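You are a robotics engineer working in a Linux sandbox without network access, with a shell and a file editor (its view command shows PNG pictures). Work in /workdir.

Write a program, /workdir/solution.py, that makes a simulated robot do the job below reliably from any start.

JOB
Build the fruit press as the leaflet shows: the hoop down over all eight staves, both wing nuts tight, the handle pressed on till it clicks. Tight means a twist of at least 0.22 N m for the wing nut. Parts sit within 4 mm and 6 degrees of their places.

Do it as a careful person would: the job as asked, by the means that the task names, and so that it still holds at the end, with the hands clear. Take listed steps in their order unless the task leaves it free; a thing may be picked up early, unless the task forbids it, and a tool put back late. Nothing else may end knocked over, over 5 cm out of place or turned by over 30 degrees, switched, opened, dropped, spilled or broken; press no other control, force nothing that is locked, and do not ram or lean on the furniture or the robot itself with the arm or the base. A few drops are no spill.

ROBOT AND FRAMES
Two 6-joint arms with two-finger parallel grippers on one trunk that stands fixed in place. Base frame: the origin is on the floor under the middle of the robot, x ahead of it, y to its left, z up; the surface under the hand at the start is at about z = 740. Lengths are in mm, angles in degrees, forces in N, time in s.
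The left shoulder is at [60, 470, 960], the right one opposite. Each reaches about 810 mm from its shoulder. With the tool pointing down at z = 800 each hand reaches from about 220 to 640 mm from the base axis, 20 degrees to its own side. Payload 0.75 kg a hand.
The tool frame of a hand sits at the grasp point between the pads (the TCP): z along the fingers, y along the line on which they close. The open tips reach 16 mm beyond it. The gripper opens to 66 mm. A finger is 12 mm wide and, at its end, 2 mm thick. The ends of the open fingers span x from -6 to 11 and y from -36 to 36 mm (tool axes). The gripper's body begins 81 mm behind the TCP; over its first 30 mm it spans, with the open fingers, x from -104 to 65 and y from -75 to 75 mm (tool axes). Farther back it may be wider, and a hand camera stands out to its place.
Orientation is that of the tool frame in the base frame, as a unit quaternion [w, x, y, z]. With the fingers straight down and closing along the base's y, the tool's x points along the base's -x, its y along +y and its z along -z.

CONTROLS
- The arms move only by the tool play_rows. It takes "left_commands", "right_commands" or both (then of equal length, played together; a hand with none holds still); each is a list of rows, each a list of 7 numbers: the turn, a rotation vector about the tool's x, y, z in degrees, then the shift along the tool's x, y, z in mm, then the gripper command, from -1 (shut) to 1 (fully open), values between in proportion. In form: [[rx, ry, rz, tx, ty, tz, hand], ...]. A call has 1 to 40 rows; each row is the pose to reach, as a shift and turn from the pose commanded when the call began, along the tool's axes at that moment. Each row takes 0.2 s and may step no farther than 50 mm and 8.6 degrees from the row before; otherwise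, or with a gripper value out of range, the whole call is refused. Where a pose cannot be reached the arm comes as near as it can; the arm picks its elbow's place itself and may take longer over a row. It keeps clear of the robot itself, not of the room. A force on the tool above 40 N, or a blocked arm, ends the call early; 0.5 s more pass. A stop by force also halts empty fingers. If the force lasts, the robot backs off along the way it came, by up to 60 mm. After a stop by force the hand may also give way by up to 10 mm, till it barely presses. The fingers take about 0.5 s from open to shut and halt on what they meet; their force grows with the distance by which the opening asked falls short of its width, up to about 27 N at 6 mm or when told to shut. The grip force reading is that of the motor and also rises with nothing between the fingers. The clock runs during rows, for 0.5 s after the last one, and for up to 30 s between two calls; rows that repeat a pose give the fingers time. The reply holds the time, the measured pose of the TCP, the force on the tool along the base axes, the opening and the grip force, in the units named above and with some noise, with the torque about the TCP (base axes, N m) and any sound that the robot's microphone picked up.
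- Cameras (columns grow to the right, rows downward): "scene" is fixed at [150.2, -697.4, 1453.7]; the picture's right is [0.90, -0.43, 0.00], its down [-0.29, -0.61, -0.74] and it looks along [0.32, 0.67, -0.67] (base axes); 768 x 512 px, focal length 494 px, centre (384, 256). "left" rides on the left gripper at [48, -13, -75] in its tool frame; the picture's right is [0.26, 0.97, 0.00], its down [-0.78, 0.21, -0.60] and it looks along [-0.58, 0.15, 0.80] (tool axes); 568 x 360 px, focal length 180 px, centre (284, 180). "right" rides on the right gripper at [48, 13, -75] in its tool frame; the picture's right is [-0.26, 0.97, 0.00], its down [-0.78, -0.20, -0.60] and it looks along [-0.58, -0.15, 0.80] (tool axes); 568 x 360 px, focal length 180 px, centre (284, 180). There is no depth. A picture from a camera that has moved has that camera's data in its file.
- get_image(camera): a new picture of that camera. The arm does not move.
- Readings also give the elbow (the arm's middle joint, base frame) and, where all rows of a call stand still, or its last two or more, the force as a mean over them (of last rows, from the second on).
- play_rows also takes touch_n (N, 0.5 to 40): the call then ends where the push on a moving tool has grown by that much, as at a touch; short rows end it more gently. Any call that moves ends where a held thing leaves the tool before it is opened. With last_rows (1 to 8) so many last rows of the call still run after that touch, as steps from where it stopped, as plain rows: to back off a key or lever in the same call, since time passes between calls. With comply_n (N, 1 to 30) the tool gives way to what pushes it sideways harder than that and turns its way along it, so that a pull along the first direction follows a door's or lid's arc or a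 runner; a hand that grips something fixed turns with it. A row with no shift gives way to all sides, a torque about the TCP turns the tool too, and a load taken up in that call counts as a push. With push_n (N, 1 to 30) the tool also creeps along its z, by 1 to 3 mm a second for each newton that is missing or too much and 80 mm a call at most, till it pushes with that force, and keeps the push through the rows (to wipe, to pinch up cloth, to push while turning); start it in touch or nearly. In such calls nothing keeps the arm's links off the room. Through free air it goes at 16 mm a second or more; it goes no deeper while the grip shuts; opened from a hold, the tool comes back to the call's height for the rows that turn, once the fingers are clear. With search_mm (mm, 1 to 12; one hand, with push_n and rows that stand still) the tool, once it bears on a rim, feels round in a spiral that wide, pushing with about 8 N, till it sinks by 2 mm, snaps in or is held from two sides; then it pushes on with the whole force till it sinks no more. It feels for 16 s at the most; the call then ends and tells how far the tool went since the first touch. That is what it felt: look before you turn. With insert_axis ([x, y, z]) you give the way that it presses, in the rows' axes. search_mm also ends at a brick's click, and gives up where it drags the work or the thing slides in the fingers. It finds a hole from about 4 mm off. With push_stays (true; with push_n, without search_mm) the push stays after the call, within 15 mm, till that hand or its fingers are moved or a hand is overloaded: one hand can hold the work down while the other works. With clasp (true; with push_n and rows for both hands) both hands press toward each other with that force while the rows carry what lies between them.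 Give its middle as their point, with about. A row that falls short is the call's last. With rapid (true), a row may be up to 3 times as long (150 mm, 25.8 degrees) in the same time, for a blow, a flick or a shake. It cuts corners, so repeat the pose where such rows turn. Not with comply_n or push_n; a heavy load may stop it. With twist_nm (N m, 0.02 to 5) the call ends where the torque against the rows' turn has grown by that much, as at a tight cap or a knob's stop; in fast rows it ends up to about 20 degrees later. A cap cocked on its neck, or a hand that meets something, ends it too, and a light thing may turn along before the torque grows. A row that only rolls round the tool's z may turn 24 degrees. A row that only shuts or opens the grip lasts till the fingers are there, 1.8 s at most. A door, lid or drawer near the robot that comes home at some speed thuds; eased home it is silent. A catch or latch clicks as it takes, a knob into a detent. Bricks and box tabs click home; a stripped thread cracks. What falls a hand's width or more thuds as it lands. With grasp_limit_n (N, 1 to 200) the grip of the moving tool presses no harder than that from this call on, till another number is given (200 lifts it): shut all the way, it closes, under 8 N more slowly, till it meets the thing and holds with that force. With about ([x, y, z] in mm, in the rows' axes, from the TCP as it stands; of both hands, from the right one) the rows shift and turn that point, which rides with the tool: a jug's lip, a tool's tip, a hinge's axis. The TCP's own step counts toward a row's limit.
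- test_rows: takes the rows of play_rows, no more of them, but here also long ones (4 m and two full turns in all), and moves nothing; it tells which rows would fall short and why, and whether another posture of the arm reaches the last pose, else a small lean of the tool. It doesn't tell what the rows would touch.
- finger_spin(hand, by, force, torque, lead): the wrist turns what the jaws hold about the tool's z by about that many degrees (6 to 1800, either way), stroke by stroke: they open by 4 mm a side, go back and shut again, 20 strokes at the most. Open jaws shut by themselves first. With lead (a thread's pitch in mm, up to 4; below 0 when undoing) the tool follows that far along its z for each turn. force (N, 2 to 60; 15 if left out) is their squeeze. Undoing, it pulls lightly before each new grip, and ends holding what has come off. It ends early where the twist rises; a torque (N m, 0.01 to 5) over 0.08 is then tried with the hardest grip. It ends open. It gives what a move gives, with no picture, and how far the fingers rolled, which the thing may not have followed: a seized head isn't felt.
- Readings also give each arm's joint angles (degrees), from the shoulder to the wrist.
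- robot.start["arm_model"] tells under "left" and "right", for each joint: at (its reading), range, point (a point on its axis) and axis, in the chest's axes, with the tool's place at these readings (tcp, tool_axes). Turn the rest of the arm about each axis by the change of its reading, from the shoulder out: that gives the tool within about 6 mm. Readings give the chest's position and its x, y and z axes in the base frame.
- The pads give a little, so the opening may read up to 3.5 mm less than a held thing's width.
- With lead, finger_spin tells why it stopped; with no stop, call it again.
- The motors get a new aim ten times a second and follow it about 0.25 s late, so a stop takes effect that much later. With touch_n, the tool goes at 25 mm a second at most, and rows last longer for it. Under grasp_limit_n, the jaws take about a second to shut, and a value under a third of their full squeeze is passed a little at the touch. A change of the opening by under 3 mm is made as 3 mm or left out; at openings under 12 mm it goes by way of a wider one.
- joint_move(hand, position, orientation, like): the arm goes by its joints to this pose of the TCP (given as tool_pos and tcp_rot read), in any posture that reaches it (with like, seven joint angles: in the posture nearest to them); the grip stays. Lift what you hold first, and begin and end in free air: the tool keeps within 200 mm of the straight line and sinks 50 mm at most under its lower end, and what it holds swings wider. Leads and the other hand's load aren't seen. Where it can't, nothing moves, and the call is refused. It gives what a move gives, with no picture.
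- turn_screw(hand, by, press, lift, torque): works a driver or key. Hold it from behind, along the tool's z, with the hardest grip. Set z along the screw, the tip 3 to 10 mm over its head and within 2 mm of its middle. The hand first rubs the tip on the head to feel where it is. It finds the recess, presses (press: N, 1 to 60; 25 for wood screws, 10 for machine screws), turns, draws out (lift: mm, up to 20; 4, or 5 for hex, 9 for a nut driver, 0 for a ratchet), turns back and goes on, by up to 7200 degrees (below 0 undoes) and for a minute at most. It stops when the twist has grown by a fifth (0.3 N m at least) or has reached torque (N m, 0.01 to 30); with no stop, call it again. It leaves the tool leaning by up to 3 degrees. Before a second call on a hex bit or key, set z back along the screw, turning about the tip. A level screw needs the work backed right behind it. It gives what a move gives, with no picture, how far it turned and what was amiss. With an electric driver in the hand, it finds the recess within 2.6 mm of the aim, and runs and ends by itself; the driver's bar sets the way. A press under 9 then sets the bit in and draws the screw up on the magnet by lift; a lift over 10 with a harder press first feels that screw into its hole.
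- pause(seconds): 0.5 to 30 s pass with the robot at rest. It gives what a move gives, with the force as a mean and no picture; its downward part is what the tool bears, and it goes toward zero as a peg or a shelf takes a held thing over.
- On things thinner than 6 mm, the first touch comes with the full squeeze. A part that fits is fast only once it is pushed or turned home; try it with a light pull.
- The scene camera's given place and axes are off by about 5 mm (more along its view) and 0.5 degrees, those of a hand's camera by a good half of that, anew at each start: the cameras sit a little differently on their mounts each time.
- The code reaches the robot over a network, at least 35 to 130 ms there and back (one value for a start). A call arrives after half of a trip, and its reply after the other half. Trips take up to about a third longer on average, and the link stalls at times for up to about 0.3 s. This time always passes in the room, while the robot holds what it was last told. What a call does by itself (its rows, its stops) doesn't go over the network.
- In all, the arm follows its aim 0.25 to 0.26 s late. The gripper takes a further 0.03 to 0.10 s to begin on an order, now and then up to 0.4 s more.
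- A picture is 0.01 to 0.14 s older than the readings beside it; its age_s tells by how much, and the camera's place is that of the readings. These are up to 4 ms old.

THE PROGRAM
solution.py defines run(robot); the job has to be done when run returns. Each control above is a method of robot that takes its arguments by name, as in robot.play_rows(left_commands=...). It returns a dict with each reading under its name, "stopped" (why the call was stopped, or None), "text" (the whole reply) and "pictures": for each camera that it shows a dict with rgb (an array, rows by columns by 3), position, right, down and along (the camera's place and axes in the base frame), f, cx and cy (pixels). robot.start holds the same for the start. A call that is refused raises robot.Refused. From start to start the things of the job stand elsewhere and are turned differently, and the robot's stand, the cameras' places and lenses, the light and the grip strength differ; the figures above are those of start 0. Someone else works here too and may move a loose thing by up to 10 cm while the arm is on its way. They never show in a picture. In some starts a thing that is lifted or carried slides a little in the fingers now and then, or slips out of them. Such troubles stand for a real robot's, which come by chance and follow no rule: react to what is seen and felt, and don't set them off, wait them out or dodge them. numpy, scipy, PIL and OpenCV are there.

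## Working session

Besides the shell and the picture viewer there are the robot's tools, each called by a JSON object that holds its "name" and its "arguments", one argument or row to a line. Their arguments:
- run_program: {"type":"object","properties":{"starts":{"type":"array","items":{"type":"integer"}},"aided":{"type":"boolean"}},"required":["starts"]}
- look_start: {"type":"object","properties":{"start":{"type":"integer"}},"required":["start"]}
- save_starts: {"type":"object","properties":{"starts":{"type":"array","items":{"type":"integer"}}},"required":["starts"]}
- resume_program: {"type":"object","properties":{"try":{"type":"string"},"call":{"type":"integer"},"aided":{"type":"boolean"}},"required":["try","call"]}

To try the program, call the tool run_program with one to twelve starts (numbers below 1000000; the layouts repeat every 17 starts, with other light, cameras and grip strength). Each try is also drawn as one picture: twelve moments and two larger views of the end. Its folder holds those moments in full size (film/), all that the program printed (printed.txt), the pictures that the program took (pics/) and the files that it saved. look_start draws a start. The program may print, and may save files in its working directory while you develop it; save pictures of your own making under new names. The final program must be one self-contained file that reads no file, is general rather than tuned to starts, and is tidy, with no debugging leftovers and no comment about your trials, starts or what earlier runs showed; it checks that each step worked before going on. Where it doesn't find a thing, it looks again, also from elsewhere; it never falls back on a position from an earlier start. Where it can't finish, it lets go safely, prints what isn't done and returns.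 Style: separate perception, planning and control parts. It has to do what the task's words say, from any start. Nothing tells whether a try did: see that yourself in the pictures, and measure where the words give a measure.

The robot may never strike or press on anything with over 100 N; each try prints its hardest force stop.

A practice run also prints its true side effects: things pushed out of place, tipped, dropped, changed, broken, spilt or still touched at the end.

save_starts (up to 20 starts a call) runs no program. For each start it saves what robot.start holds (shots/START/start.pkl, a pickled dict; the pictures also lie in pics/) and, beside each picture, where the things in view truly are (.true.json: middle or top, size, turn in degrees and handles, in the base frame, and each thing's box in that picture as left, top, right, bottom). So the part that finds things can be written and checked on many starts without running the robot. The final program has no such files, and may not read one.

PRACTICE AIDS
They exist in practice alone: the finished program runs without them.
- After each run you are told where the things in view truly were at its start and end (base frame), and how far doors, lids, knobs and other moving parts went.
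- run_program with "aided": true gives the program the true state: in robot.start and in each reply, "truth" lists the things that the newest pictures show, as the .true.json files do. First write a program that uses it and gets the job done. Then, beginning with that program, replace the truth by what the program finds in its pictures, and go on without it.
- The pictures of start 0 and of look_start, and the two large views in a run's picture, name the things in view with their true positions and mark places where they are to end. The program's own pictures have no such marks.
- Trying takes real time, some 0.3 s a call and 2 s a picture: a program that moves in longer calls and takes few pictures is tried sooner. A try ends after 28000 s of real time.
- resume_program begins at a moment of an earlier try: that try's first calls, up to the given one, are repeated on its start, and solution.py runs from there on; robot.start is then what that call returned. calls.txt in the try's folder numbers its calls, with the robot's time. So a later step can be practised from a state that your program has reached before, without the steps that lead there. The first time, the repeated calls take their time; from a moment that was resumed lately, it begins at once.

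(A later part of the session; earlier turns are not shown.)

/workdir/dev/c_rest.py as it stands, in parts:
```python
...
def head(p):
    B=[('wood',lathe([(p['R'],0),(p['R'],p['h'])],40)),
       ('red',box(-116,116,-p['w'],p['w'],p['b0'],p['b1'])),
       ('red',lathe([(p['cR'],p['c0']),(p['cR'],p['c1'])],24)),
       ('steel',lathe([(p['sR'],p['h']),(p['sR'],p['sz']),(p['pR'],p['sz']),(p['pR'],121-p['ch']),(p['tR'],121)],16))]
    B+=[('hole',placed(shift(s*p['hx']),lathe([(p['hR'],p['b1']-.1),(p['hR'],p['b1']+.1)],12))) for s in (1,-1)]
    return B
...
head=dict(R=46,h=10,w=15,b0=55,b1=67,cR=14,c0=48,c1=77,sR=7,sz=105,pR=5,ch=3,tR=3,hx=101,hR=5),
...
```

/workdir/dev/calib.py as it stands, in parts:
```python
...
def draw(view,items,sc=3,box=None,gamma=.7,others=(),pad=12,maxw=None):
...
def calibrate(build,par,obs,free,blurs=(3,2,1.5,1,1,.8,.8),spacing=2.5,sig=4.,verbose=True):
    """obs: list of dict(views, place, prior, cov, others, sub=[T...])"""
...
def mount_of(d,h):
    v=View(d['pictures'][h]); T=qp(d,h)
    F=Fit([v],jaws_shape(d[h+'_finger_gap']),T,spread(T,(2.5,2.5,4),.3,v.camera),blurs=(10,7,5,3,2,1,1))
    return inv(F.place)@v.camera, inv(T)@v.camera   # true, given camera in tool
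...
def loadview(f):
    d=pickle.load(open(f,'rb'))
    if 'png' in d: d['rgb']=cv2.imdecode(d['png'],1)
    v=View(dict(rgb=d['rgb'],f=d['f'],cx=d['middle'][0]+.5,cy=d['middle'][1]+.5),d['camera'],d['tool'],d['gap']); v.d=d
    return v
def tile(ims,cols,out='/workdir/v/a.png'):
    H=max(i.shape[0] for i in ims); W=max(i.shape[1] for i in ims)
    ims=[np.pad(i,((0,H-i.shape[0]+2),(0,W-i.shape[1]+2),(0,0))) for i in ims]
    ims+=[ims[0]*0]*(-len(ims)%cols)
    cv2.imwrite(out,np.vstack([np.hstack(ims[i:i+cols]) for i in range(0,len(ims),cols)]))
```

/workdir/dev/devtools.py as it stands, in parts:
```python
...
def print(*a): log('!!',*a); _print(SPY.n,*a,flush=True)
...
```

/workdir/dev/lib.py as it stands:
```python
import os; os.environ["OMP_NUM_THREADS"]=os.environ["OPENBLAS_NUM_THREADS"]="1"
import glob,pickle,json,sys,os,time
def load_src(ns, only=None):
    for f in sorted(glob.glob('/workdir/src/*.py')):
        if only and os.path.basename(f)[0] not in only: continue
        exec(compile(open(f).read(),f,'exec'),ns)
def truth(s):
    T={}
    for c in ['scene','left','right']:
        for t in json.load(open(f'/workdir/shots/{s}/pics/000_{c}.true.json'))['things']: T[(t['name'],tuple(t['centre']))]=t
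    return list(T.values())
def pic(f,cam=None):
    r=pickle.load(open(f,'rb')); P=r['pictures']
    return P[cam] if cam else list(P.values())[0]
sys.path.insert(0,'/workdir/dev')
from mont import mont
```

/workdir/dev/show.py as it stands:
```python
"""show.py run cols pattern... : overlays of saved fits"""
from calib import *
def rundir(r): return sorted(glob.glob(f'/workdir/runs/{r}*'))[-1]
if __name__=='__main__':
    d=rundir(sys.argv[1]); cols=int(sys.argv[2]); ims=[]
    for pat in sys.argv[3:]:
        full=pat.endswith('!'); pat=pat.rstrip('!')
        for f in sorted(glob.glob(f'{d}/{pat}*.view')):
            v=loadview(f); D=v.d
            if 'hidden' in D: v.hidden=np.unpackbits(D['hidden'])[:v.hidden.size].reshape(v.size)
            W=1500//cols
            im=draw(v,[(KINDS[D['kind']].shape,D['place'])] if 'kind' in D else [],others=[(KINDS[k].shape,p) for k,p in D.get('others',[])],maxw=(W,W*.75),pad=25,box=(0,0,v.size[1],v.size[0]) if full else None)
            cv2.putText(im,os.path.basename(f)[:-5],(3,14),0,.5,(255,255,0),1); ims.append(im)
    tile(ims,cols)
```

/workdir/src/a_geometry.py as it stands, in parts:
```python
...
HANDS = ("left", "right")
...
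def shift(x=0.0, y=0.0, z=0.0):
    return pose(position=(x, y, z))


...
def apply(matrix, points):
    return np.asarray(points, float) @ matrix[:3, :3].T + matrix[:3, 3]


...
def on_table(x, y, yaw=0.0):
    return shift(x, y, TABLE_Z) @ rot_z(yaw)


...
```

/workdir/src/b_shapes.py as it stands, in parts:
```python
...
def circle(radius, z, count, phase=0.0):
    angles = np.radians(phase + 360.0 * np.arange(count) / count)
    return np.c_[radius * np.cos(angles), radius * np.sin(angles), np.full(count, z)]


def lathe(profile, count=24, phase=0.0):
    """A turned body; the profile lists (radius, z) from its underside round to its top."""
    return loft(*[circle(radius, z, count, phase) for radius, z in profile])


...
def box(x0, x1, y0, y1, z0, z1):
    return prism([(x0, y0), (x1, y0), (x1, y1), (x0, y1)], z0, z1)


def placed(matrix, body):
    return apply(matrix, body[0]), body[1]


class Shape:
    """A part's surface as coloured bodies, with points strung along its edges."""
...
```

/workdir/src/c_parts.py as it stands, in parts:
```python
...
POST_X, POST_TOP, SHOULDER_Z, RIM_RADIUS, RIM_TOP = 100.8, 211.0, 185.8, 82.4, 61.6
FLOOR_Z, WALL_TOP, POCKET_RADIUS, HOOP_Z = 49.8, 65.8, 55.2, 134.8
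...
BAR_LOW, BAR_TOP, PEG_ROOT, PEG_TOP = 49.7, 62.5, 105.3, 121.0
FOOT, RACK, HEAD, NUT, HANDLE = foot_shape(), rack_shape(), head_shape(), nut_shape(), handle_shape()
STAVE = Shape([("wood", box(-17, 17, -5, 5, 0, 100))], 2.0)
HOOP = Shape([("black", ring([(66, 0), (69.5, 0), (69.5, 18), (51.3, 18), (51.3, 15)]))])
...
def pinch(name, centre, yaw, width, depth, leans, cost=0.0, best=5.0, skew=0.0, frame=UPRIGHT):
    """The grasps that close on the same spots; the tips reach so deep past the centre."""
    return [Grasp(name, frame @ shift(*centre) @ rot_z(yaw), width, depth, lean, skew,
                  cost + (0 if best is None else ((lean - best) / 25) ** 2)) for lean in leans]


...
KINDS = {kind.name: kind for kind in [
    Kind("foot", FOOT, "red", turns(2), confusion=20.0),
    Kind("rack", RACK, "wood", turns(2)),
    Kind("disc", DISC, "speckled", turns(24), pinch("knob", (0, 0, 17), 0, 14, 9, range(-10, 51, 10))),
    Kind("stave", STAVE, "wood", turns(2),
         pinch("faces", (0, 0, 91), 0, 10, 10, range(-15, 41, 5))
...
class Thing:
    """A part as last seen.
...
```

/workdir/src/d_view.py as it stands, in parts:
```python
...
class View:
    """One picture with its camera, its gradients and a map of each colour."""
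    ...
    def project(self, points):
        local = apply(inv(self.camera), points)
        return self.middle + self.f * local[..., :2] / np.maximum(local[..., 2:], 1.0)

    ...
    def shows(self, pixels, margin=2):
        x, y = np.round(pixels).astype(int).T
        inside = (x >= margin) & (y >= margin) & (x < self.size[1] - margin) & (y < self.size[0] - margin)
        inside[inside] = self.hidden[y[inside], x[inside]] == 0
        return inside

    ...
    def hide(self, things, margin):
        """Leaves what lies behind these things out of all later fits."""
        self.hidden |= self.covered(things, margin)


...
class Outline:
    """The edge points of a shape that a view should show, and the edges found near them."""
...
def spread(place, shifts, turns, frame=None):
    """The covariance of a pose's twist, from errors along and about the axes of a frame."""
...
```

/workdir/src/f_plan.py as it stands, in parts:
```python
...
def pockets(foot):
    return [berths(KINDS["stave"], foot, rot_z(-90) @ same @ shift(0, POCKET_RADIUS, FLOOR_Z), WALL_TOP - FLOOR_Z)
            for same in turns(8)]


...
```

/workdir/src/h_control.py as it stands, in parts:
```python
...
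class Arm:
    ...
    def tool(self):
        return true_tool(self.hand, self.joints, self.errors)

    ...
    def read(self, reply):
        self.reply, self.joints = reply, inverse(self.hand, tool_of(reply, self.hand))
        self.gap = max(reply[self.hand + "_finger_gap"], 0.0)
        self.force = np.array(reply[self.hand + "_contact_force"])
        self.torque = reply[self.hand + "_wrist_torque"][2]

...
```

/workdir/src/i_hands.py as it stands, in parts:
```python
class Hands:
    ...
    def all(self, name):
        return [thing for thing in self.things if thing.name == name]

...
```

```bash
cd /workdir/dev; cat > t_vis.py <<'E'
exec(open('calib.py').read())
d=pickle.load(open('/workdir/shots/3/start.pkl','rb'))
for h in HANDS:
    mount,_=mount_of(d,h); print(h)
    for lean in (-10,0,10,20,30,40):
        row=[]
        for yaw in range(0,180,15):
            g=pinch('b',(0,0,70),yaw,28,5,[lean])[0]
            foot=on_table(360,0,90); head=foot@shift(z=POST_TOP+8-BAR_LOW); tool=head@g.tool
            v=View(d['pictures'][h],tool@mount,tool,29)
            holes=[int(v.shows(v.project(apply(head,circle(5,BAR_TOP,8)+(x,0,0))),4).all()) for x in (POST_X,-POST_X)]
            v.hide([(HEAD,head)],2)
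            others=[(HOOP,foot@shift(z=HOOP_Z))]+[(STAVE,p[0].place) for p in pockets(Thing(KINDS['foot'],foot))]
            o=Outline(v,FOOT,foot,2,others)
            P=o.points; 
            w=o.weight if o.count else np.zeros(0)
            row.append('%d%d:%2d,%2d,%3d'%(*holes,w[(P[:,0]>90)&(P[:,2]>150)].sum(),w[(P[:,0]<-90)&(P[:,2]>150)].sum(),w.sum()))
        print('%3d'%lean,' '.join(row))
E
python3 t_vis.py
```

```text
left
-10 10: 0, 0, 34 00: 0, 0, 63 00: 0, 0, 70 01: 0, 1, 75 01: 2, 2, 98 01: 2, 3, 92 11: 0, 0, 84 10: 0, 0, 69 00: 0, 0, 52 00: 0, 0, 33 00: 0, 0, 38 01: 0, 0, 33
  0 10: 0, 0, 92 00: 0, 0,129 00: 0, 0,181 01: 0,12,199 01: 9,13,236 01:12,12,259 11:11, 9,235 10: 8, 5,195 00: 0, 0,178 00: 0, 0,116 00: 0, 0, 77 01: 0, 0, 94
 10 10: 0, 0, 48 00: 0, 0, 42 00: 0, 0, 82 01: 4,26,151 01:24,31,213 01:30,30,214 11:31,26,210 10:26,17,176 00: 0, 5, 97 00: 0, 0, 44 00: 0, 0, 51 01: 0, 0, 46
 20 10: 0, 0, 25 00: 0, 0, 28 00: 2, 0, 70 00:25,18,119 01:37,49,202 11:44,48,245 11:48,40,216 10:21,31,125 00: 0,20, 94 00: 0, 2, 67 00: 0, 0, 32 01: 0, 0, 53
 30 10: 5, 0, 12 00: 3, 0,  9 00:18, 0, 36 00:38, 9, 69 01:46,60,154 11:53,57,187 11:57,51,168 10: 7,44, 85 00: 0,34, 54 00: 0,16, 31 00: 0, 3, 19 01: 0, 0,  9
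 40 10: 0, 0,  0 00:21, 0, 26 00:37, 0, 47 00:45, 0, 63 10:54,61,143 11:63,66,177 11:51,62,152 11: 1,51, 75 00: 0,42, 57 00: 0,32, 40 00: 0,14, 17 01: 0, 0,  0
right
-10 10: 0, 0, 33 10: 0, 0, 32 00: 0, 0, 37 00: 0, 0, 32 00: 0, 0, 52 01: 0, 0, 70 11: 0, 0, 85 10: 3, 2, 93 10: 3, 2, 97 10: 2, 0, 77 00: 0, 0, 70 00: 0, 0, 62
  0 10: 0, 0, 93 10: 0, 0, 91 00: 0, 0, 72 00: 0, 0,108 00: 0, 0,172 01: 5, 8,192 11:11,12,231 10:12,12,257 10:13,11,238 10:12, 0,194 00: 0, 0,178 00: 0, 0,127
 10 10: 0, 0, 47 10: 0, 0, 40 00: 0, 0, 51 00: 0, 0, 44 00: 5, 0, 94 01:18,27,165 11:27,31,208 10:31,31,214 10:33,26,212 10:28, 5,146 00: 0, 0, 79 00: 0, 0, 38
 20 10: 0, 0, 24 10: 0, 0, 52 00: 0, 0, 29 00: 3, 0, 64 00:20, 0, 88 01:32,20,117 11:40,49,213 11:49,45,245 10:50,37,197 00:18,27,118 00: 0, 2, 67 00: 0, 0, 26
 30 10: 5, 0,  9 10: 0, 0,  3 00: 3, 0, 13 00:18, 0, 31 00:34, 0, 51 01:44, 1, 72 11:52,56,164 11:58,54,183 00:60,47,147 00: 7,38, 67 00: 0,21, 35 00: 0, 4, 17
 40 10: 0, 0,  0 10: 0, 0,  0 00:16, 0, 18 00:32, 0, 39 00:43, 0, 58 11:52, 0, 76 11:61,51,151 11:67,63,176 01:60,55,143 00: 0,46, 64 00: 0,38, 47 00: 0,23, 27
```

```bash
cd /workdir/dev; cat > c_head.py <<'E'
exec(open('calib.py').read())
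files=[f for f in sorted(glob.glob('/workdir/runs/034_start3/*head.view'))]
files=[f for f in files if 'held' not in f]+[f for f in files if 'held' in f][::5]
obs=[]
for f in files:
    v=loadview(f); D=v.d; print(os.path.basename(f),end=' ')
    if 'held' in f: obs.append(dict(views=[v],place=D['place'],prior=D['place'],cov=spread(D['place'],3,3)))
    else: obs.append(dict(views=[v],place=D['place'],prior=D['place'],cov=spread(D['place'],3,1.)))
def build(p):
    spindle = lathe([(p['rs'], p['pt']), (p['rs'], p['root']), (p['rp'], p['root']), (p['rp'], p['ch']), (p['rt'], p['top'])], 16)
    holes = [("hole", placed(shift(x), lathe([(p['rh'], p['bt'] - 0.1), (p['rh'], p['bt'] + 0.1)], 12))) for x in (POST_X, -POST_X)]
    return [("wood", lathe([(p['rw'], 0), (p['rw'], p['pt'])], 40)), ("red", box(-p['L'], p['L'], -p['w'], p['w'], p['bl'], p['bt'])),
                  ("red", lathe([(p['rb0'], p['bt']), (p['rb1'], p['bz'])])), ("steel", spindle), *holes]
par=dict(rs=7.3,pt=10.2,root=105.3,rp=4.9,ch=117.3,rt=3.4,top=121,rh=4.6,bt=62.5,rw=46,L=116,w=13.8,bl=49.7,rb0=14.8,rb1=13.8,bz=75.1)
par=calibrate(build,par,obs,[k for k in par if k not in ('bt',)],blurs=(2,1.5,1,1,.8,.8))
S=Shape(build(par))
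tile([draw(o['views'][0],[(S,o['place'])],maxw=(500,400)) for o in obs[:3]+obs[-6:]],3)
E
python3 c_head.py
```

```text
0556_head.view 0559_head.view 0676_head.view 0679_head.view 0681_head.view 0795_head.view 0798_head.view 0800_head.view 0568_held_head.view 0599_held_head.view 0639_held_head.view 0690_held_head.view 0720_held_head.view 0761_held_head.view 0813_held_head.view 0848_held_head.view 0885_held_head.view blur 2 support 0.675 step 0.88
blur 1.5 support 0.706 step 0.32
blur 1 support 0.709 step 0.21
blur 1 support 0.709 step 0.07
blur 0.8 support 0.708 step 0.2
blur 0.8 support 0.708 step 0.06
rs=7.5, pt=9.8, root=105.4, rp=5.0, ch=117.4, rt=3.6, top=120.7, rh=4.6, bt=62.5, rw=46.8, L=116.5, w=14.1, bl=49.1, rb0=16.0, rb1=14.1, bz=75.0
weak: {'L': np.float64(0.4)}
```

View /workdir/v/a.png

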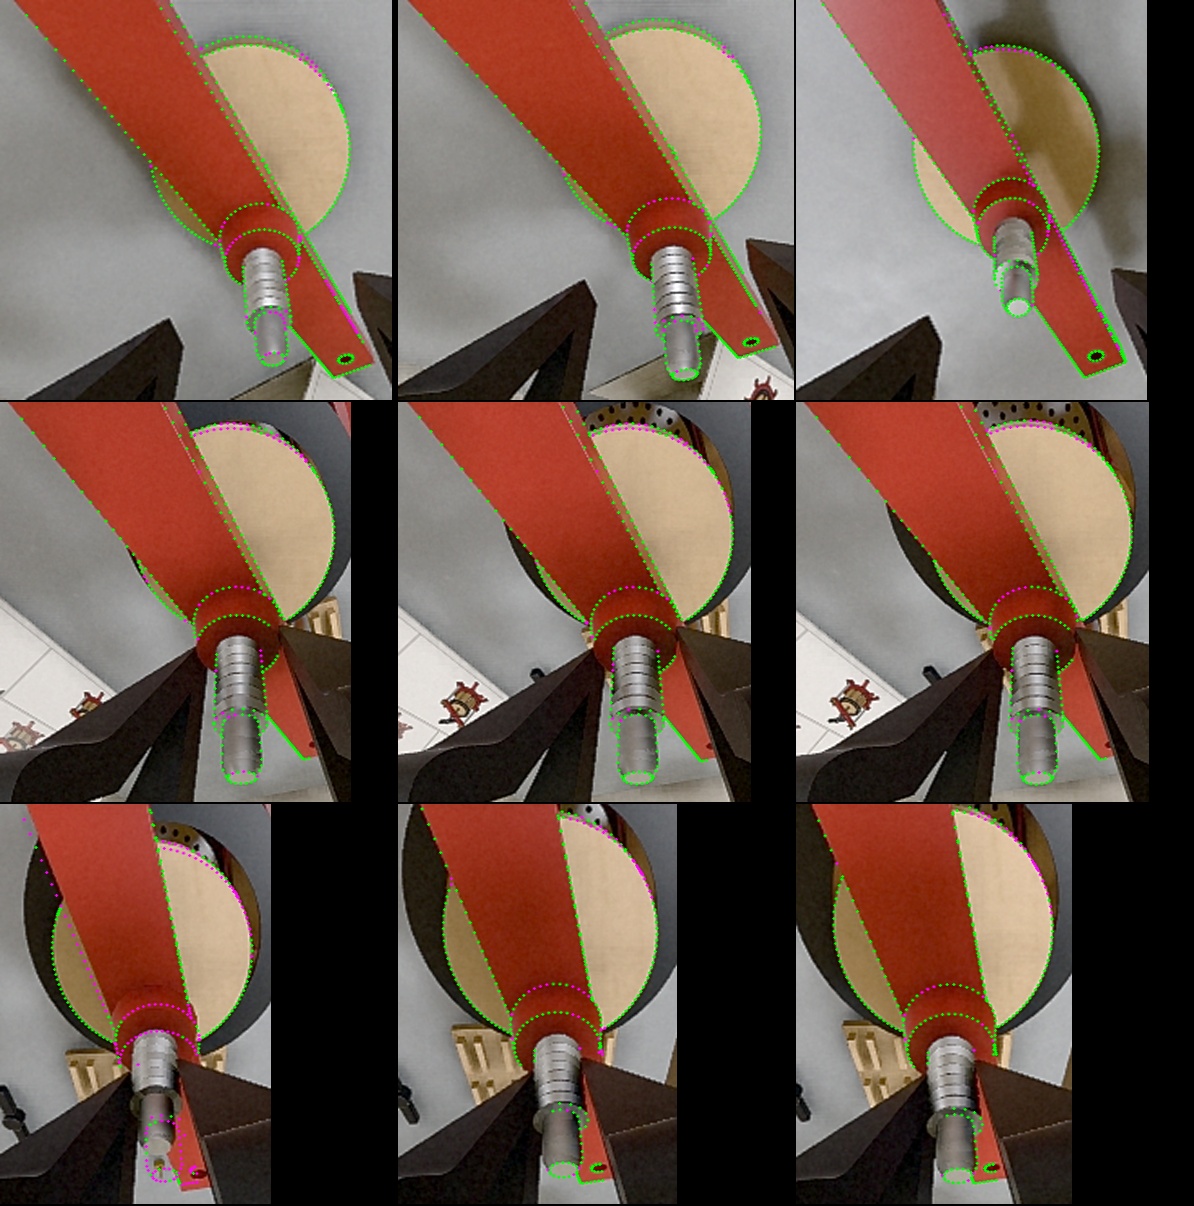

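```bash
cd /workdir; grep -v '#' runs/034_start0/log.txt | cut -c1-170 | awk '$1>=27' | head -120
```

```text
27 find foot 12 (array([539.2, -39.7, 845.5]), 94, 0, [([540.0, -41.0, 845.0], 98.0, 0)])
27 errors {'left': array([-0.8,  0.4, -0.2,  1.3,  2.7, -0.6,  3.5,  0.7,  4. , -0.6, -0.1,  0.1]), 'right': array([ 1.2,  0.6,  0.2, -3.4, -1.5, -2.8, -3.5, -0.7,  6.4, 
27 find foot 12 (array([525.7, -43.7, 845.5]), 99, 0, [([540.0, -41.0, 845.0], 98.0, 0)])
27 errors {'left': array([-0.8,  0.4, -0.2,  1.3,  2.7, -0.6,  3.5,  0.7,  4.2, -0.6, -0.1,  0.1]), 'right': array([ 1.2,  0.6,  0.2, -3.5, -1.4, -2.8, -3.5, -0.7,  6.8, 
27 find rack 12 (array([550.1, 239.4, 753. ]), 76, 0, [([551.0, 240.0, 753.0], -103.0, 0)])
27 find head 12 (array([ 569.3, -293.1,  800.5]), 33, 0, [([570.0, -291.0, 800.0], 32.0, 0)])
27 find hoop 12 (array([ 347., -327.,  749.]), 0, 0, [([345.0, -319.0, 749.0], 178.0, 0)])
27 find handle 12 (array([328.5, 180.6, 751.5]), 98, 0, [([329.0, 181.0, 751.0], 97.0, 0)])
27 find nut 12 (array([324.4, -26.3, 749.2]), 119, 90, [([324.0, -25.0, 749.0], 119.0, 90)])
27 find nut 12 (array([559.8, 120.7, 749.2]), -157, 90, [([561.0, 119.0, 749.0], -157.0, 90)])
27 find disc 12 (array([ 302.7, -126.5,  753. ]), 7, 0, [([303.0, -124.0, 753.0], -71.0, 0)])
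27 ===== STEP lay_out_nuts
27 checkpoint
27 checkpoint
27 == GRASP nut right tips -105 0.0 cost 0.62 open 65 [324.4 -26.3 749.2]
30 track nut 0.74 87 moved [-4.1 -2.1 -1.5] [-0.1  0.2  0.8]
31   step to [319.3 -29.  766.2] miss [-1.4 -0.1  1.3] F [-2.  -3.3  1.2] gap 66.0
32 track nut 0.76 117 moved [0.2 0.2 1.4] [ 0.2 -0.2 -0.2]
33   step to [322.8 -27.  753.1] miss [-1.1 -0.8 -0.7] F [-2.2 -4.7  2.3] gap 66.0
34   step to [325.1 -25.7 743.5] miss [-0.2  0.1  2.8] F [-6.8 -9.7  8.5] gap 65.8
35   step to [325.1 -25.7 743.5] miss [0.1 0.7 2.7] F [ -6.9 -10.3  10.4] gap 65.5
36   step to [325.1 -25.7 743.5] miss [1.  2.3 2.6] F [-3.4 -2.3 14.5] gap 66.0
37   step to [325.1 -25.7 743.5] miss [1.  2.2 2.6] F [-3.6 -0.9 15. ] gap 66.0
38   step to [325.1 -25.7 743.5] miss [0.9 2.1 2.6] F [-4.9 -4.2 14.3] gap 66.0
40   grip 0 40.5
41   step to [310.7 -33.8 757.1] miss [0.4 0.8 1. ] F [ 1.8  4.  -3.5] gap 40.5
42   step to [310.7 -33.8 767.1] miss [1.1 0.4 1.1] F [ 2.6  4.  -3.6] gap 40.5
43   step to [310.7 -33.8 779.1] miss [ 0.3 -0.4 -0.1] F [ 1.4  1.2 -3.5] gap 40.5
43 == LEAVE None cost 14.5 open 65 [ 539.  -443.1  749.2]
46 held nut 0.64 108 [-2.8 -0.5  3.2  0.7 -1.7 -1.2]
47   step to [ 539.  -443.1  757.2] miss [-0.6 -0.1  0.5] F [-7.2  0.7  0.3] gap 40.5
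48 held nut 0.65 108 [-2.1 -0.5  2.2  0.2 -2.  -0.7]
49   step to [ 539.  -443.1  753.2] miss [-1.  -1.1 -0.1] F [-8.1 -1.2  1.9] gap 40.5
50   step to [ 539.  -443.1  753.2] miss [-0.1  0.1 -1. ] F [-7.5 -1.9  1.1] gap 40.5
51   step to [ 539.  -443.1  751.2] miss [0.8 0.1 0.5] F [-6.5 -0.7  1.4] gap 40.5
52   step to [ 539.  -443.1  749.2] miss [2.1 0.3 1.5] F [-0.3  0.5  1.1] gap 40.5
54   grip 65 65.5
55   step to [ 531.6 -449.4  769.4] miss [ 0.3 -0.9  0.7] F [-0.8  0.5 -3. ] gap 65.5
56   step to [ 539.1 -443.7  801. ] miss [-0.8  1.4 -0. ] F [-1.   0.1 -3.6] gap 65.5
57 track nut 0.36 79 moved [-6.8 -8.6  2. ] [-1.8  1.2  5.3]
59 track nut 0.38 60 moved [-4.2 -4.6 -1.5] [-0.7  0.6  0.2]
61 track nut 0.29 65 moved [-5.1 -4.1 -2.9] [-1.   1.2  2.4]
63 track nut 0.42 58 moved [-2.6 -3.  -1.5] [ 0.1  0.5 -2.6]
63 == LEFT nut [ 527.4 -453.   747.7] -55 [([528.0, -452.0, 748.0], -52.0, 125)] foot [([540.0, -41.0, 845.0], 98.0, 0)]
63 checkpoint
63 == GRASP nut right tips -40 0.0 cost 5.66 open 51 [ 527.4 -453.   747.7]
65 track nut 0.27 106 moved [0.2 0.6 0.8] [-0.1 -0.5  0.2]
65 !! Trying again: the nut is not where it was.
67   step to [ 470.9 -495.4  808.7] miss [ 1.1 -0.9  0.1] F [ 3.7 -1.2 -4.6] gap 51.5
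73 find nut 3 None
73 find nut 3 None
99 find nut 15 None
99 !! Stopped, because the nut is nowhere to be seen. Not done: laying out the nuts, drawing the foot near, the strainer disc, the staves, the hoop, the head, the wing nu
100 cpu 173.01
```

```bash
cd /workdir; grep -v '#' runs/034_start6/log.txt | cut -c1-170 | awk '$1>=27' | head -130
```

```text
27 find foot 12 (array([518.6, -53.5, 845.5]), 100, 0, [([532.0, -54.0, 845.0], 101.0, 0)])
27 errors {'left': array([-0.2,  0.6, -0. ,  1.7, -1.3, -1.8, -0.6,  2.3,  6.1,  0.1,  1.1,  0.2]), 'right': array([-0.5,  0.1,  0.1, -0. ,  0.6, -1.4,  0.6, -2.3,  3.3, 
27 find foot 12 (array([519.9, -63.3, 845.5]), 101, 0, [([532.0, -54.0, 845.0], 101.0, 0)])
27 errors {'left': array([-0.2,  0.7, -0.1,  1.7, -1.3, -1.8, -0.6,  2.3,  6.5,  0.1,  1.1,  0.2]), 'right': array([-0.5,  0.1,  0.1, -0. ,  0.6, -1.4,  0.6, -2.3,  3.5, 
27 find rack 12 (array([455.1, 159.5, 753. ]), 88, 0, [([453.0, 164.0, 753.0], -92.0, 0)])
27 find head 12 (array([ 587.2, -455.5,  800.5]), 71, 0, [([590.0, -448.0, 800.0], -109.0, 0)])
27 find hoop 12 (array([ 339.2, -372.2,  749. ]), 0, 0, [([342.0, -363.0, 749.0], 17.0, 0)])
27 find handle 12 (array([633.6, 315.2, 751.5]), 89, 0, [([627.0, 323.0, 751.0], 90.0, 0)])
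27 find nut 12 (array([ 356.5, -220.6,  749.2]), 100, 90, [([356.0, -215.0, 749.0], 101.0, 90)])
27 find nut 12 (array([307.5, 163.1, 749.2]), 84, 90, [([304.0, 166.0, 749.0], 85.0, 90)])
27 find disc 12 (array([304.4, -40.8, 753. ]), 7, 0, [([304.0, -36.0, 753.0], 93.0, 0)])
27 ===== STEP lay_out_nuts
27 checkpoint
27 checkpoint
27 == GRASP nut left tips -100 0.0 cost 1.19 open 65 [307.5 163.1 749.2]
31 track nut 0.68 88 moved [-5.3 -2.6 -1.3] [-0.   0.1  0.1]
32   step to [302.6 160.5 766.3] miss [1.3 0.8 0.5] F [ 0.9 -0.1  2.2] gap 66.0
33 track nut 0.67 113 moved [-0.2  0.1  0.3] [ 0.1  0.  -0.1]
34   step to [304.9 160.4 751.8] miss [-2.3  0.9  0.1] F [-3.1  3.6  1.9] gap 66.0
35   step to [304.9 160.4 751.8] miss [-1.4  0.  -0.2] F [-2.3  3.1  2.3] gap 66.0
36   step to [306.6 160.2 741.9] miss [-1.5 -1.   1.6] F [-4.6  5.4  8.6] gap 66.0
37   step to [306.6 160.2 741.9] miss [-1.4 -1.1  1.6] F [-5.6  4.7  9.8] gap 66.0
38   step to [306.6 160.2 741.9] miss [-1.  -1.6  1.5] F [-8.8  7.6 12.8] gap 65.3
39   step to [306.6 160.2 741.9] miss [-0.8 -1.8  1.5] F [-8.4  6.5 13.7] gap 64.9
40   step to [306.6 160.2 741.9] miss [-0.8 -1.7  1.5] F [-10.3   8.3  17.2] gap 65.3
42   grip 0 40.8
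43   step to [290.6 161.8 756.2] miss [-1.   0.6 -0.4] F [ 0.  -0.5 -3.2] gap 40.8
44   step to [290.6 161.8 766.2] miss [ 2.1 -3.   1.7] F [ 2.6 -3.1 -2.6] gap 40.8
45   step to [290.6 161.8 778.2] miss [-1.   0.5  0.1] F [ 0.9 -1.2 -2.7] gap 40.8
45 == LEAVE None cost 12.79 open 65 [554.7 440.8 749.2]
48 held nut 0.74 116 [-0.8  0.4  1.9  0.1 -2.2  1.5]
49   step to [554.7 440.8 757.2] miss [-0.8 -1.2 -0. ] F [-9.2 -0.2  0.6] gap 40.8
50 held nut 0.72 116 [-0.9  0.5  2.   0.2 -2.2  1.1]
51   step to [554.7 440.8 753.2] miss [-0.3  0.1  0.8] F [-7.6 -0.4  2.6] gap 40.8
52   step to [554.7 440.8 751.2] miss [ 0.2 -0.  -0.5] F [-6.9  0.   1.4] gap 40.8
53   step to [554.7 440.8 749.2] miss [1.9 0.1 1.2] F [ 8.  -1.4 -2.6] gap 40.8
55   grip 65 64.8
56   step to [545.6 434.3 768.5] miss [-0.7 -1.8  0.4] F [-0.8  0.  -2.7] gap 64.8
57   step to [551.4 437.9 800.8] miss [-1.2 -0.7 -0.8] F [-1.3  0.9 -2.9] gap 64.8
58 track nut 0.73 86 moved [ 2.3  2.3 -6.7] [-0.7 -1.7  0.1]
58 == LEFT nut [547.3 437.3 742.5] -59 [([546.0, 438.0, 749.0], -59.0, 90)] foot [([532.0, -54.0, 845.0], 101.0, 0)]
58 checkpoint
58 == GRASP nut right tips 80 0.0 cost 0.51 open 65 [ 356.5 -220.6  749.2]
61 track nut 0.83 78 moved [-1.6 -0.2 -1.9] [ 0.  -0.2 -0.4]
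62   step to [ 361.6 -219.6  765.7] miss [2.9 0.3 0.4] F [1.8 0.6 1.6] gap 66.0
63   step to [ 361.6 -219.6  765.7] miss [ 1.4  0.1 -0.5] F [ 4.6  2.5 -2.4] gap 66.0
64 track nut 0.75 104 moved [-0.2 -0.2  0.4] [ 0.  -0.   0.2]
65   step to [ 358.9 -220.3  751.4] miss [1.1 0.8 0.6] F [0.8 0.4 2. ] gap 66.0
66   step to [ 357.2 -220.6  741.5] miss [0.6 0.2 1.4] F [0.4 0.  5.5] gap 66.0
68   grip 0 40.6
69   step to [ 343.5 -223.   755.7] miss [-0.2  0.5  0.2] F [ 2.4  1.5 -2.9] gap 40.6
70   step to [ 343.5 -223.   765.7] miss [-0.4  0.3 -0.5] F [ 0.7  0.8 -4.1] gap 40.6
71   step to [ 343.5 -223.   777.7] miss [ 0.3 -0.2  0.6] F [ 0.6 -0.1 -3.4] gap 40.6
71 == LEAVE None cost 14.83 open 65 [ 510.9 -318.1  749.2]
73 held nut 0.69 103 [ 0.4 -0.4  2.   0.2 -0.2  0.7]
74   step to [ 510.9 -318.1  757.2] miss [2.6 0.9 2.4] F [ 0.2 -0.5  1.4] gap 40.6
75   step to [ 510.9 -318.1  757.2] miss [-0.  -1.  -0.4] F [ 1.6 -0.3  1. ] gap 40.6
76 held nut 0.65 94 [ 0.5 -0.4  1.8  0.4 -0.6  0.9]
77   step to [ 510.9 -318.1  753.2] miss [-1.  -2.6  0.3] F [-3.1 -2.1  0.3] gap 40.6
78   step to [ 510.9 -318.1  753.2] miss [ 1.8 -0.4  0.8] F [-1.1 -0.5  1.7] gap 40.6
79   step to [ 510.9 -318.1  753.2] miss [-0.7 -0.5  0.4] F [-3.3 -1.6  1.4] gap 40.6
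80   step to [ 510.9 -318.1  751.2] miss [-1.3 -0.7 -0.2] F [-3.2 -2.4  1.6] gap 40.6
81   step to [ 510.9 -318.1  749.2] miss [-1.9  0.  -0.6] F [-3.9 -1.9  2.1] gap 40.6
83   grip 65 64.8
84   step to [ 491.  -312.6  766.2] miss [ 1.7 -0.4  1.7] F [ 5.   1.9 -2.9] gap 64.8
85   step to [ 485.4 -310.8  798.7] miss [ 0.5 -1.4  1.3] F [ 4.4  1.4 -2.5] gap 64.8
86 track nut 0.78 85 moved [-2.6  1.1 -4.5] [-1.1  1.3 -1.4]
86 == LEFT nut [ 497.4 -313.9  744.7] 73 [([500.0, -306.0, 749.0], -105.0, 90)] foot [([532.0, -54.0, 845.0], 101.0, 0)]
86 checkpoint
86 == GRASP nut right tips 50 0.0 cost 8.09 open 48 [ 497.4 -313.9  744.7]
88 track nut 0.65 99 moved [ 3.5 -1.2  2.1] [ 1.1 -1.1  6.5]
89   step to [ 484.7 -312.1  762.1] miss [0.3 1.9 2.7] F [1.1 0.  2. ] gap 47.8
90 track nut 0.62 112 moved [ 0.6  0.6 -1.1] [-0.   0.1 -1.4]
91   step to [ 494.8 -313.2  749.6] miss [-2.7  3.1 -0.4] F [-2.8 -0.8  3. ] gap 47.8
92   step to [ 494.8 -313.2  749.6] miss [-0.2 -0.4 -0.8] F [-2.5 -1.1  1.4] gap 47.8
93   step to [ 501.  -314.5  741.9] miss [-4.4  2.5  4.7] F [-22.   -7.1  22. ] gap 45.6
94 !! Trying again: stopped in row 1 (right hand): the force on the tool passed its limit at 42 N (the readings are from after the stop); the commanded pose is now the me
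96   step to [ 474.  -304.8  780.6] miss [4.3 1.1 7.2] F [ 3.4  2.8 -4.2] gap 47.8
96 checkpoint
96 == GRASP nut right tips -40 0.0 cost 8.04 open 48 [ 501.5 -314.6  745.7]
99 track nut 0.45 110 moved [1.3 0.8 3. ] [ 0.2 -0.2 -2. ]
100   step to [ 484.4 -309.3  761.6] miss [-1.5  2.5  2.9] F [-3.2 -1.3  2.3] gap 47.8
101   step to [ 484.4 -309.3  761.6] miss [0.1 1.8 1.5] F [-3.7 -0.8  3.1] gap 47.8
102 track nut 0.4 127 moved [-0.7  0.   0.3] [-0.1  0.1  0.5]
102 !! Trying again: the nut is not where it was.
104   step to [ 455.8 -299.7  791.3] miss [2.7 0.6 5.7] F [ 3.   1.3 -3.8] gap 47.8
110 find nut 3 (array([ 498.3, -313.2,  749.2]), -98, 90, [([500.0, -306.0, 749.0], -105.0, 90)])
110 checkpoint
110 == GRASP nut right tips -45 0.0 cost 5.2 open 65 [ 498.3 -313.2  749.2]
112 track nut 0.42 107 moved [2.4 0.1 0. ] [-0.1  0.   6.8]
113   step to [ 483.  -312.5  763.4] miss [-2.1  1.4  2.5] F [-3.3 -0.4  2.6] gap 64.8
114   step to [ 483.  -312.5  763.4] miss [-0.9  2.2  0.9] F [-4.2 -0.9  4. ] gap 64.8
115 track nut 0.33 127 moved [ 0.  -1.4  0.2] [-0.   0.  -0.4]
115 !! Trying again: the nut is not where it was.
117   step to [ 455.  -308.7  795.9] miss [3.3 0.2 4.1] F [ 3.1  2.3 -3.5] gap 64.8
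123 find nut 3 (array([ 498.3, -313.4,  749.2]), -100, 90, [([500.0, -306.0, 749.0], -105.0, 90)])
123 checkpoint
123 == GRASP nut right tips -45 0.0 cost 4.95 open 65 [ 498.3 -313.4  749.2]
125 track nut 0.44 106 moved [ 2.9  0.4 -0.2] [-0.1  0.1 12.6]
126   step to [ 483.4 -313.8  763.2] miss [-2.4 -5.3  2.5] F [ 0.5 -0.1  1.8] gap 64.8
127   step to [ 483.4 -313.8  763.2] miss [-3.7 -7.3 -2.2] F [-1.6 -0.1  1.7] gap 64.8
128 track nut 0.35 123 moved [ 0.3 -1.1  0. ] [ 0.  -0.1 -3.6]
128 !! Trying again: the nut is not where it was.
135 find nut 3 (array([ 498.2, -313.5,  749.2]), -100, 90, [([500.0, -306.0, 749.0], -105.0, 90)])
135 checkpoint
135 == GRASP nut right tips -45 0.0 cost 4.96 open 65 [ 498.2 -313.5  749.2]
137 track nut 0.46 107 moved [ 2.8  0.8 -0.2] [-0.2  0.  11.5]
138   step to [ 483.2 -313.3  763.2] miss [-3.6 -1.6  1.3] F [-0.7  0.2  2.5] gap 64.8
139   step to [ 483.2 -313.3  763.2] miss [-1.8 -2.8 -0.5] F [-2.8 -1.2  2. ] gap 64.8
140 track nut 0.35 123 moved [ 0.8 -1.5 -0.1] [-0.  -0.1 -2.7]
140 !! Trying again: the nut is not where it was.
147 find nut 3 (array([ 498.2, -313.1,  749.2]), -99, 90, [([500.0, -306.0, 749.0], -105.0, 90)])
147 checkpoint
147 == GRASP nut right tips -45 0.0 cost 5.09 open 65 [ 498.2 -313.1  749.2]
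149 track nut 0.46 106 moved [ 3.6  0.5 -0.4] [-0.2  0.  12.6]
150   step to [ 484.1 -313.7  763. ] miss [-4.  -7.3  1.1] F [-0.3  0.7  1.9] gap 64.8
151   step to [ 484.1 -313.7  763. ] miss [ -4.1 -10.6  -2.7] F [-2.5 -1.4  2.1] gap 64.8
152 track nut 0.36 123 moved [-0.3 -1.4  0. ] [ 0.1 -0.1 -4.7]
152 !! Trying again: the nut is not where it was.
159 find nut 3 (array([ 498.3, -313.1,  749.2]), -99, 90, [([500.0, -306.0, 749.0], -105.0, 90)])
159 checkpoint
159 == GRASP nut right tips -45 0.0 cost 5.14 open 65 [ 498.3 -313.1  749.2]
161 track nut 0.47 107 moved [ 2.9  0.2 -0.3] [-0.2  0.  11.3]
162   step to [ 483.4 -313.7  763.1] miss [-2.6 -5.6  0.9] F [-3.4 -1.4  2.8] gap 64.8
163   step to [ 483.4 -313.7  763.1] miss [-2.6 -4.6 -1.2] F [-3.  -1.4  3. ] gap 64.8
164 track nut 0.34 123 moved [-0.5 -1.5  0.2] [ 0.  -0.  -3.9]
164 !! Trying again: the nut is not where it was.
171 find nut 3 (array([ 498.4, -313.3,  749.2]), -99, 90, [([500.0, -306.0, 749.0], -105.0, 90)])
171 checkpoint
171 == GRASP nut right tips -45 0.0 cost 5.07 open 65 [ 498.4 -313.3  749.2]
```

```bash
cd /workdir; python3 dev/show.py 034_start6 4 0086_nut 0088_nut 0090_nut 0099_nut 0102_nut 0112_nut 0115_nut 0128_nut; cp v/a.png v/b.png; python3 dev/show.py 034_start0 4 0046_held 0048_held 0057_nut 0059_nut 0061_nut 0063_nut 0065_nut 0032_nut
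```

```text
(no output)
```

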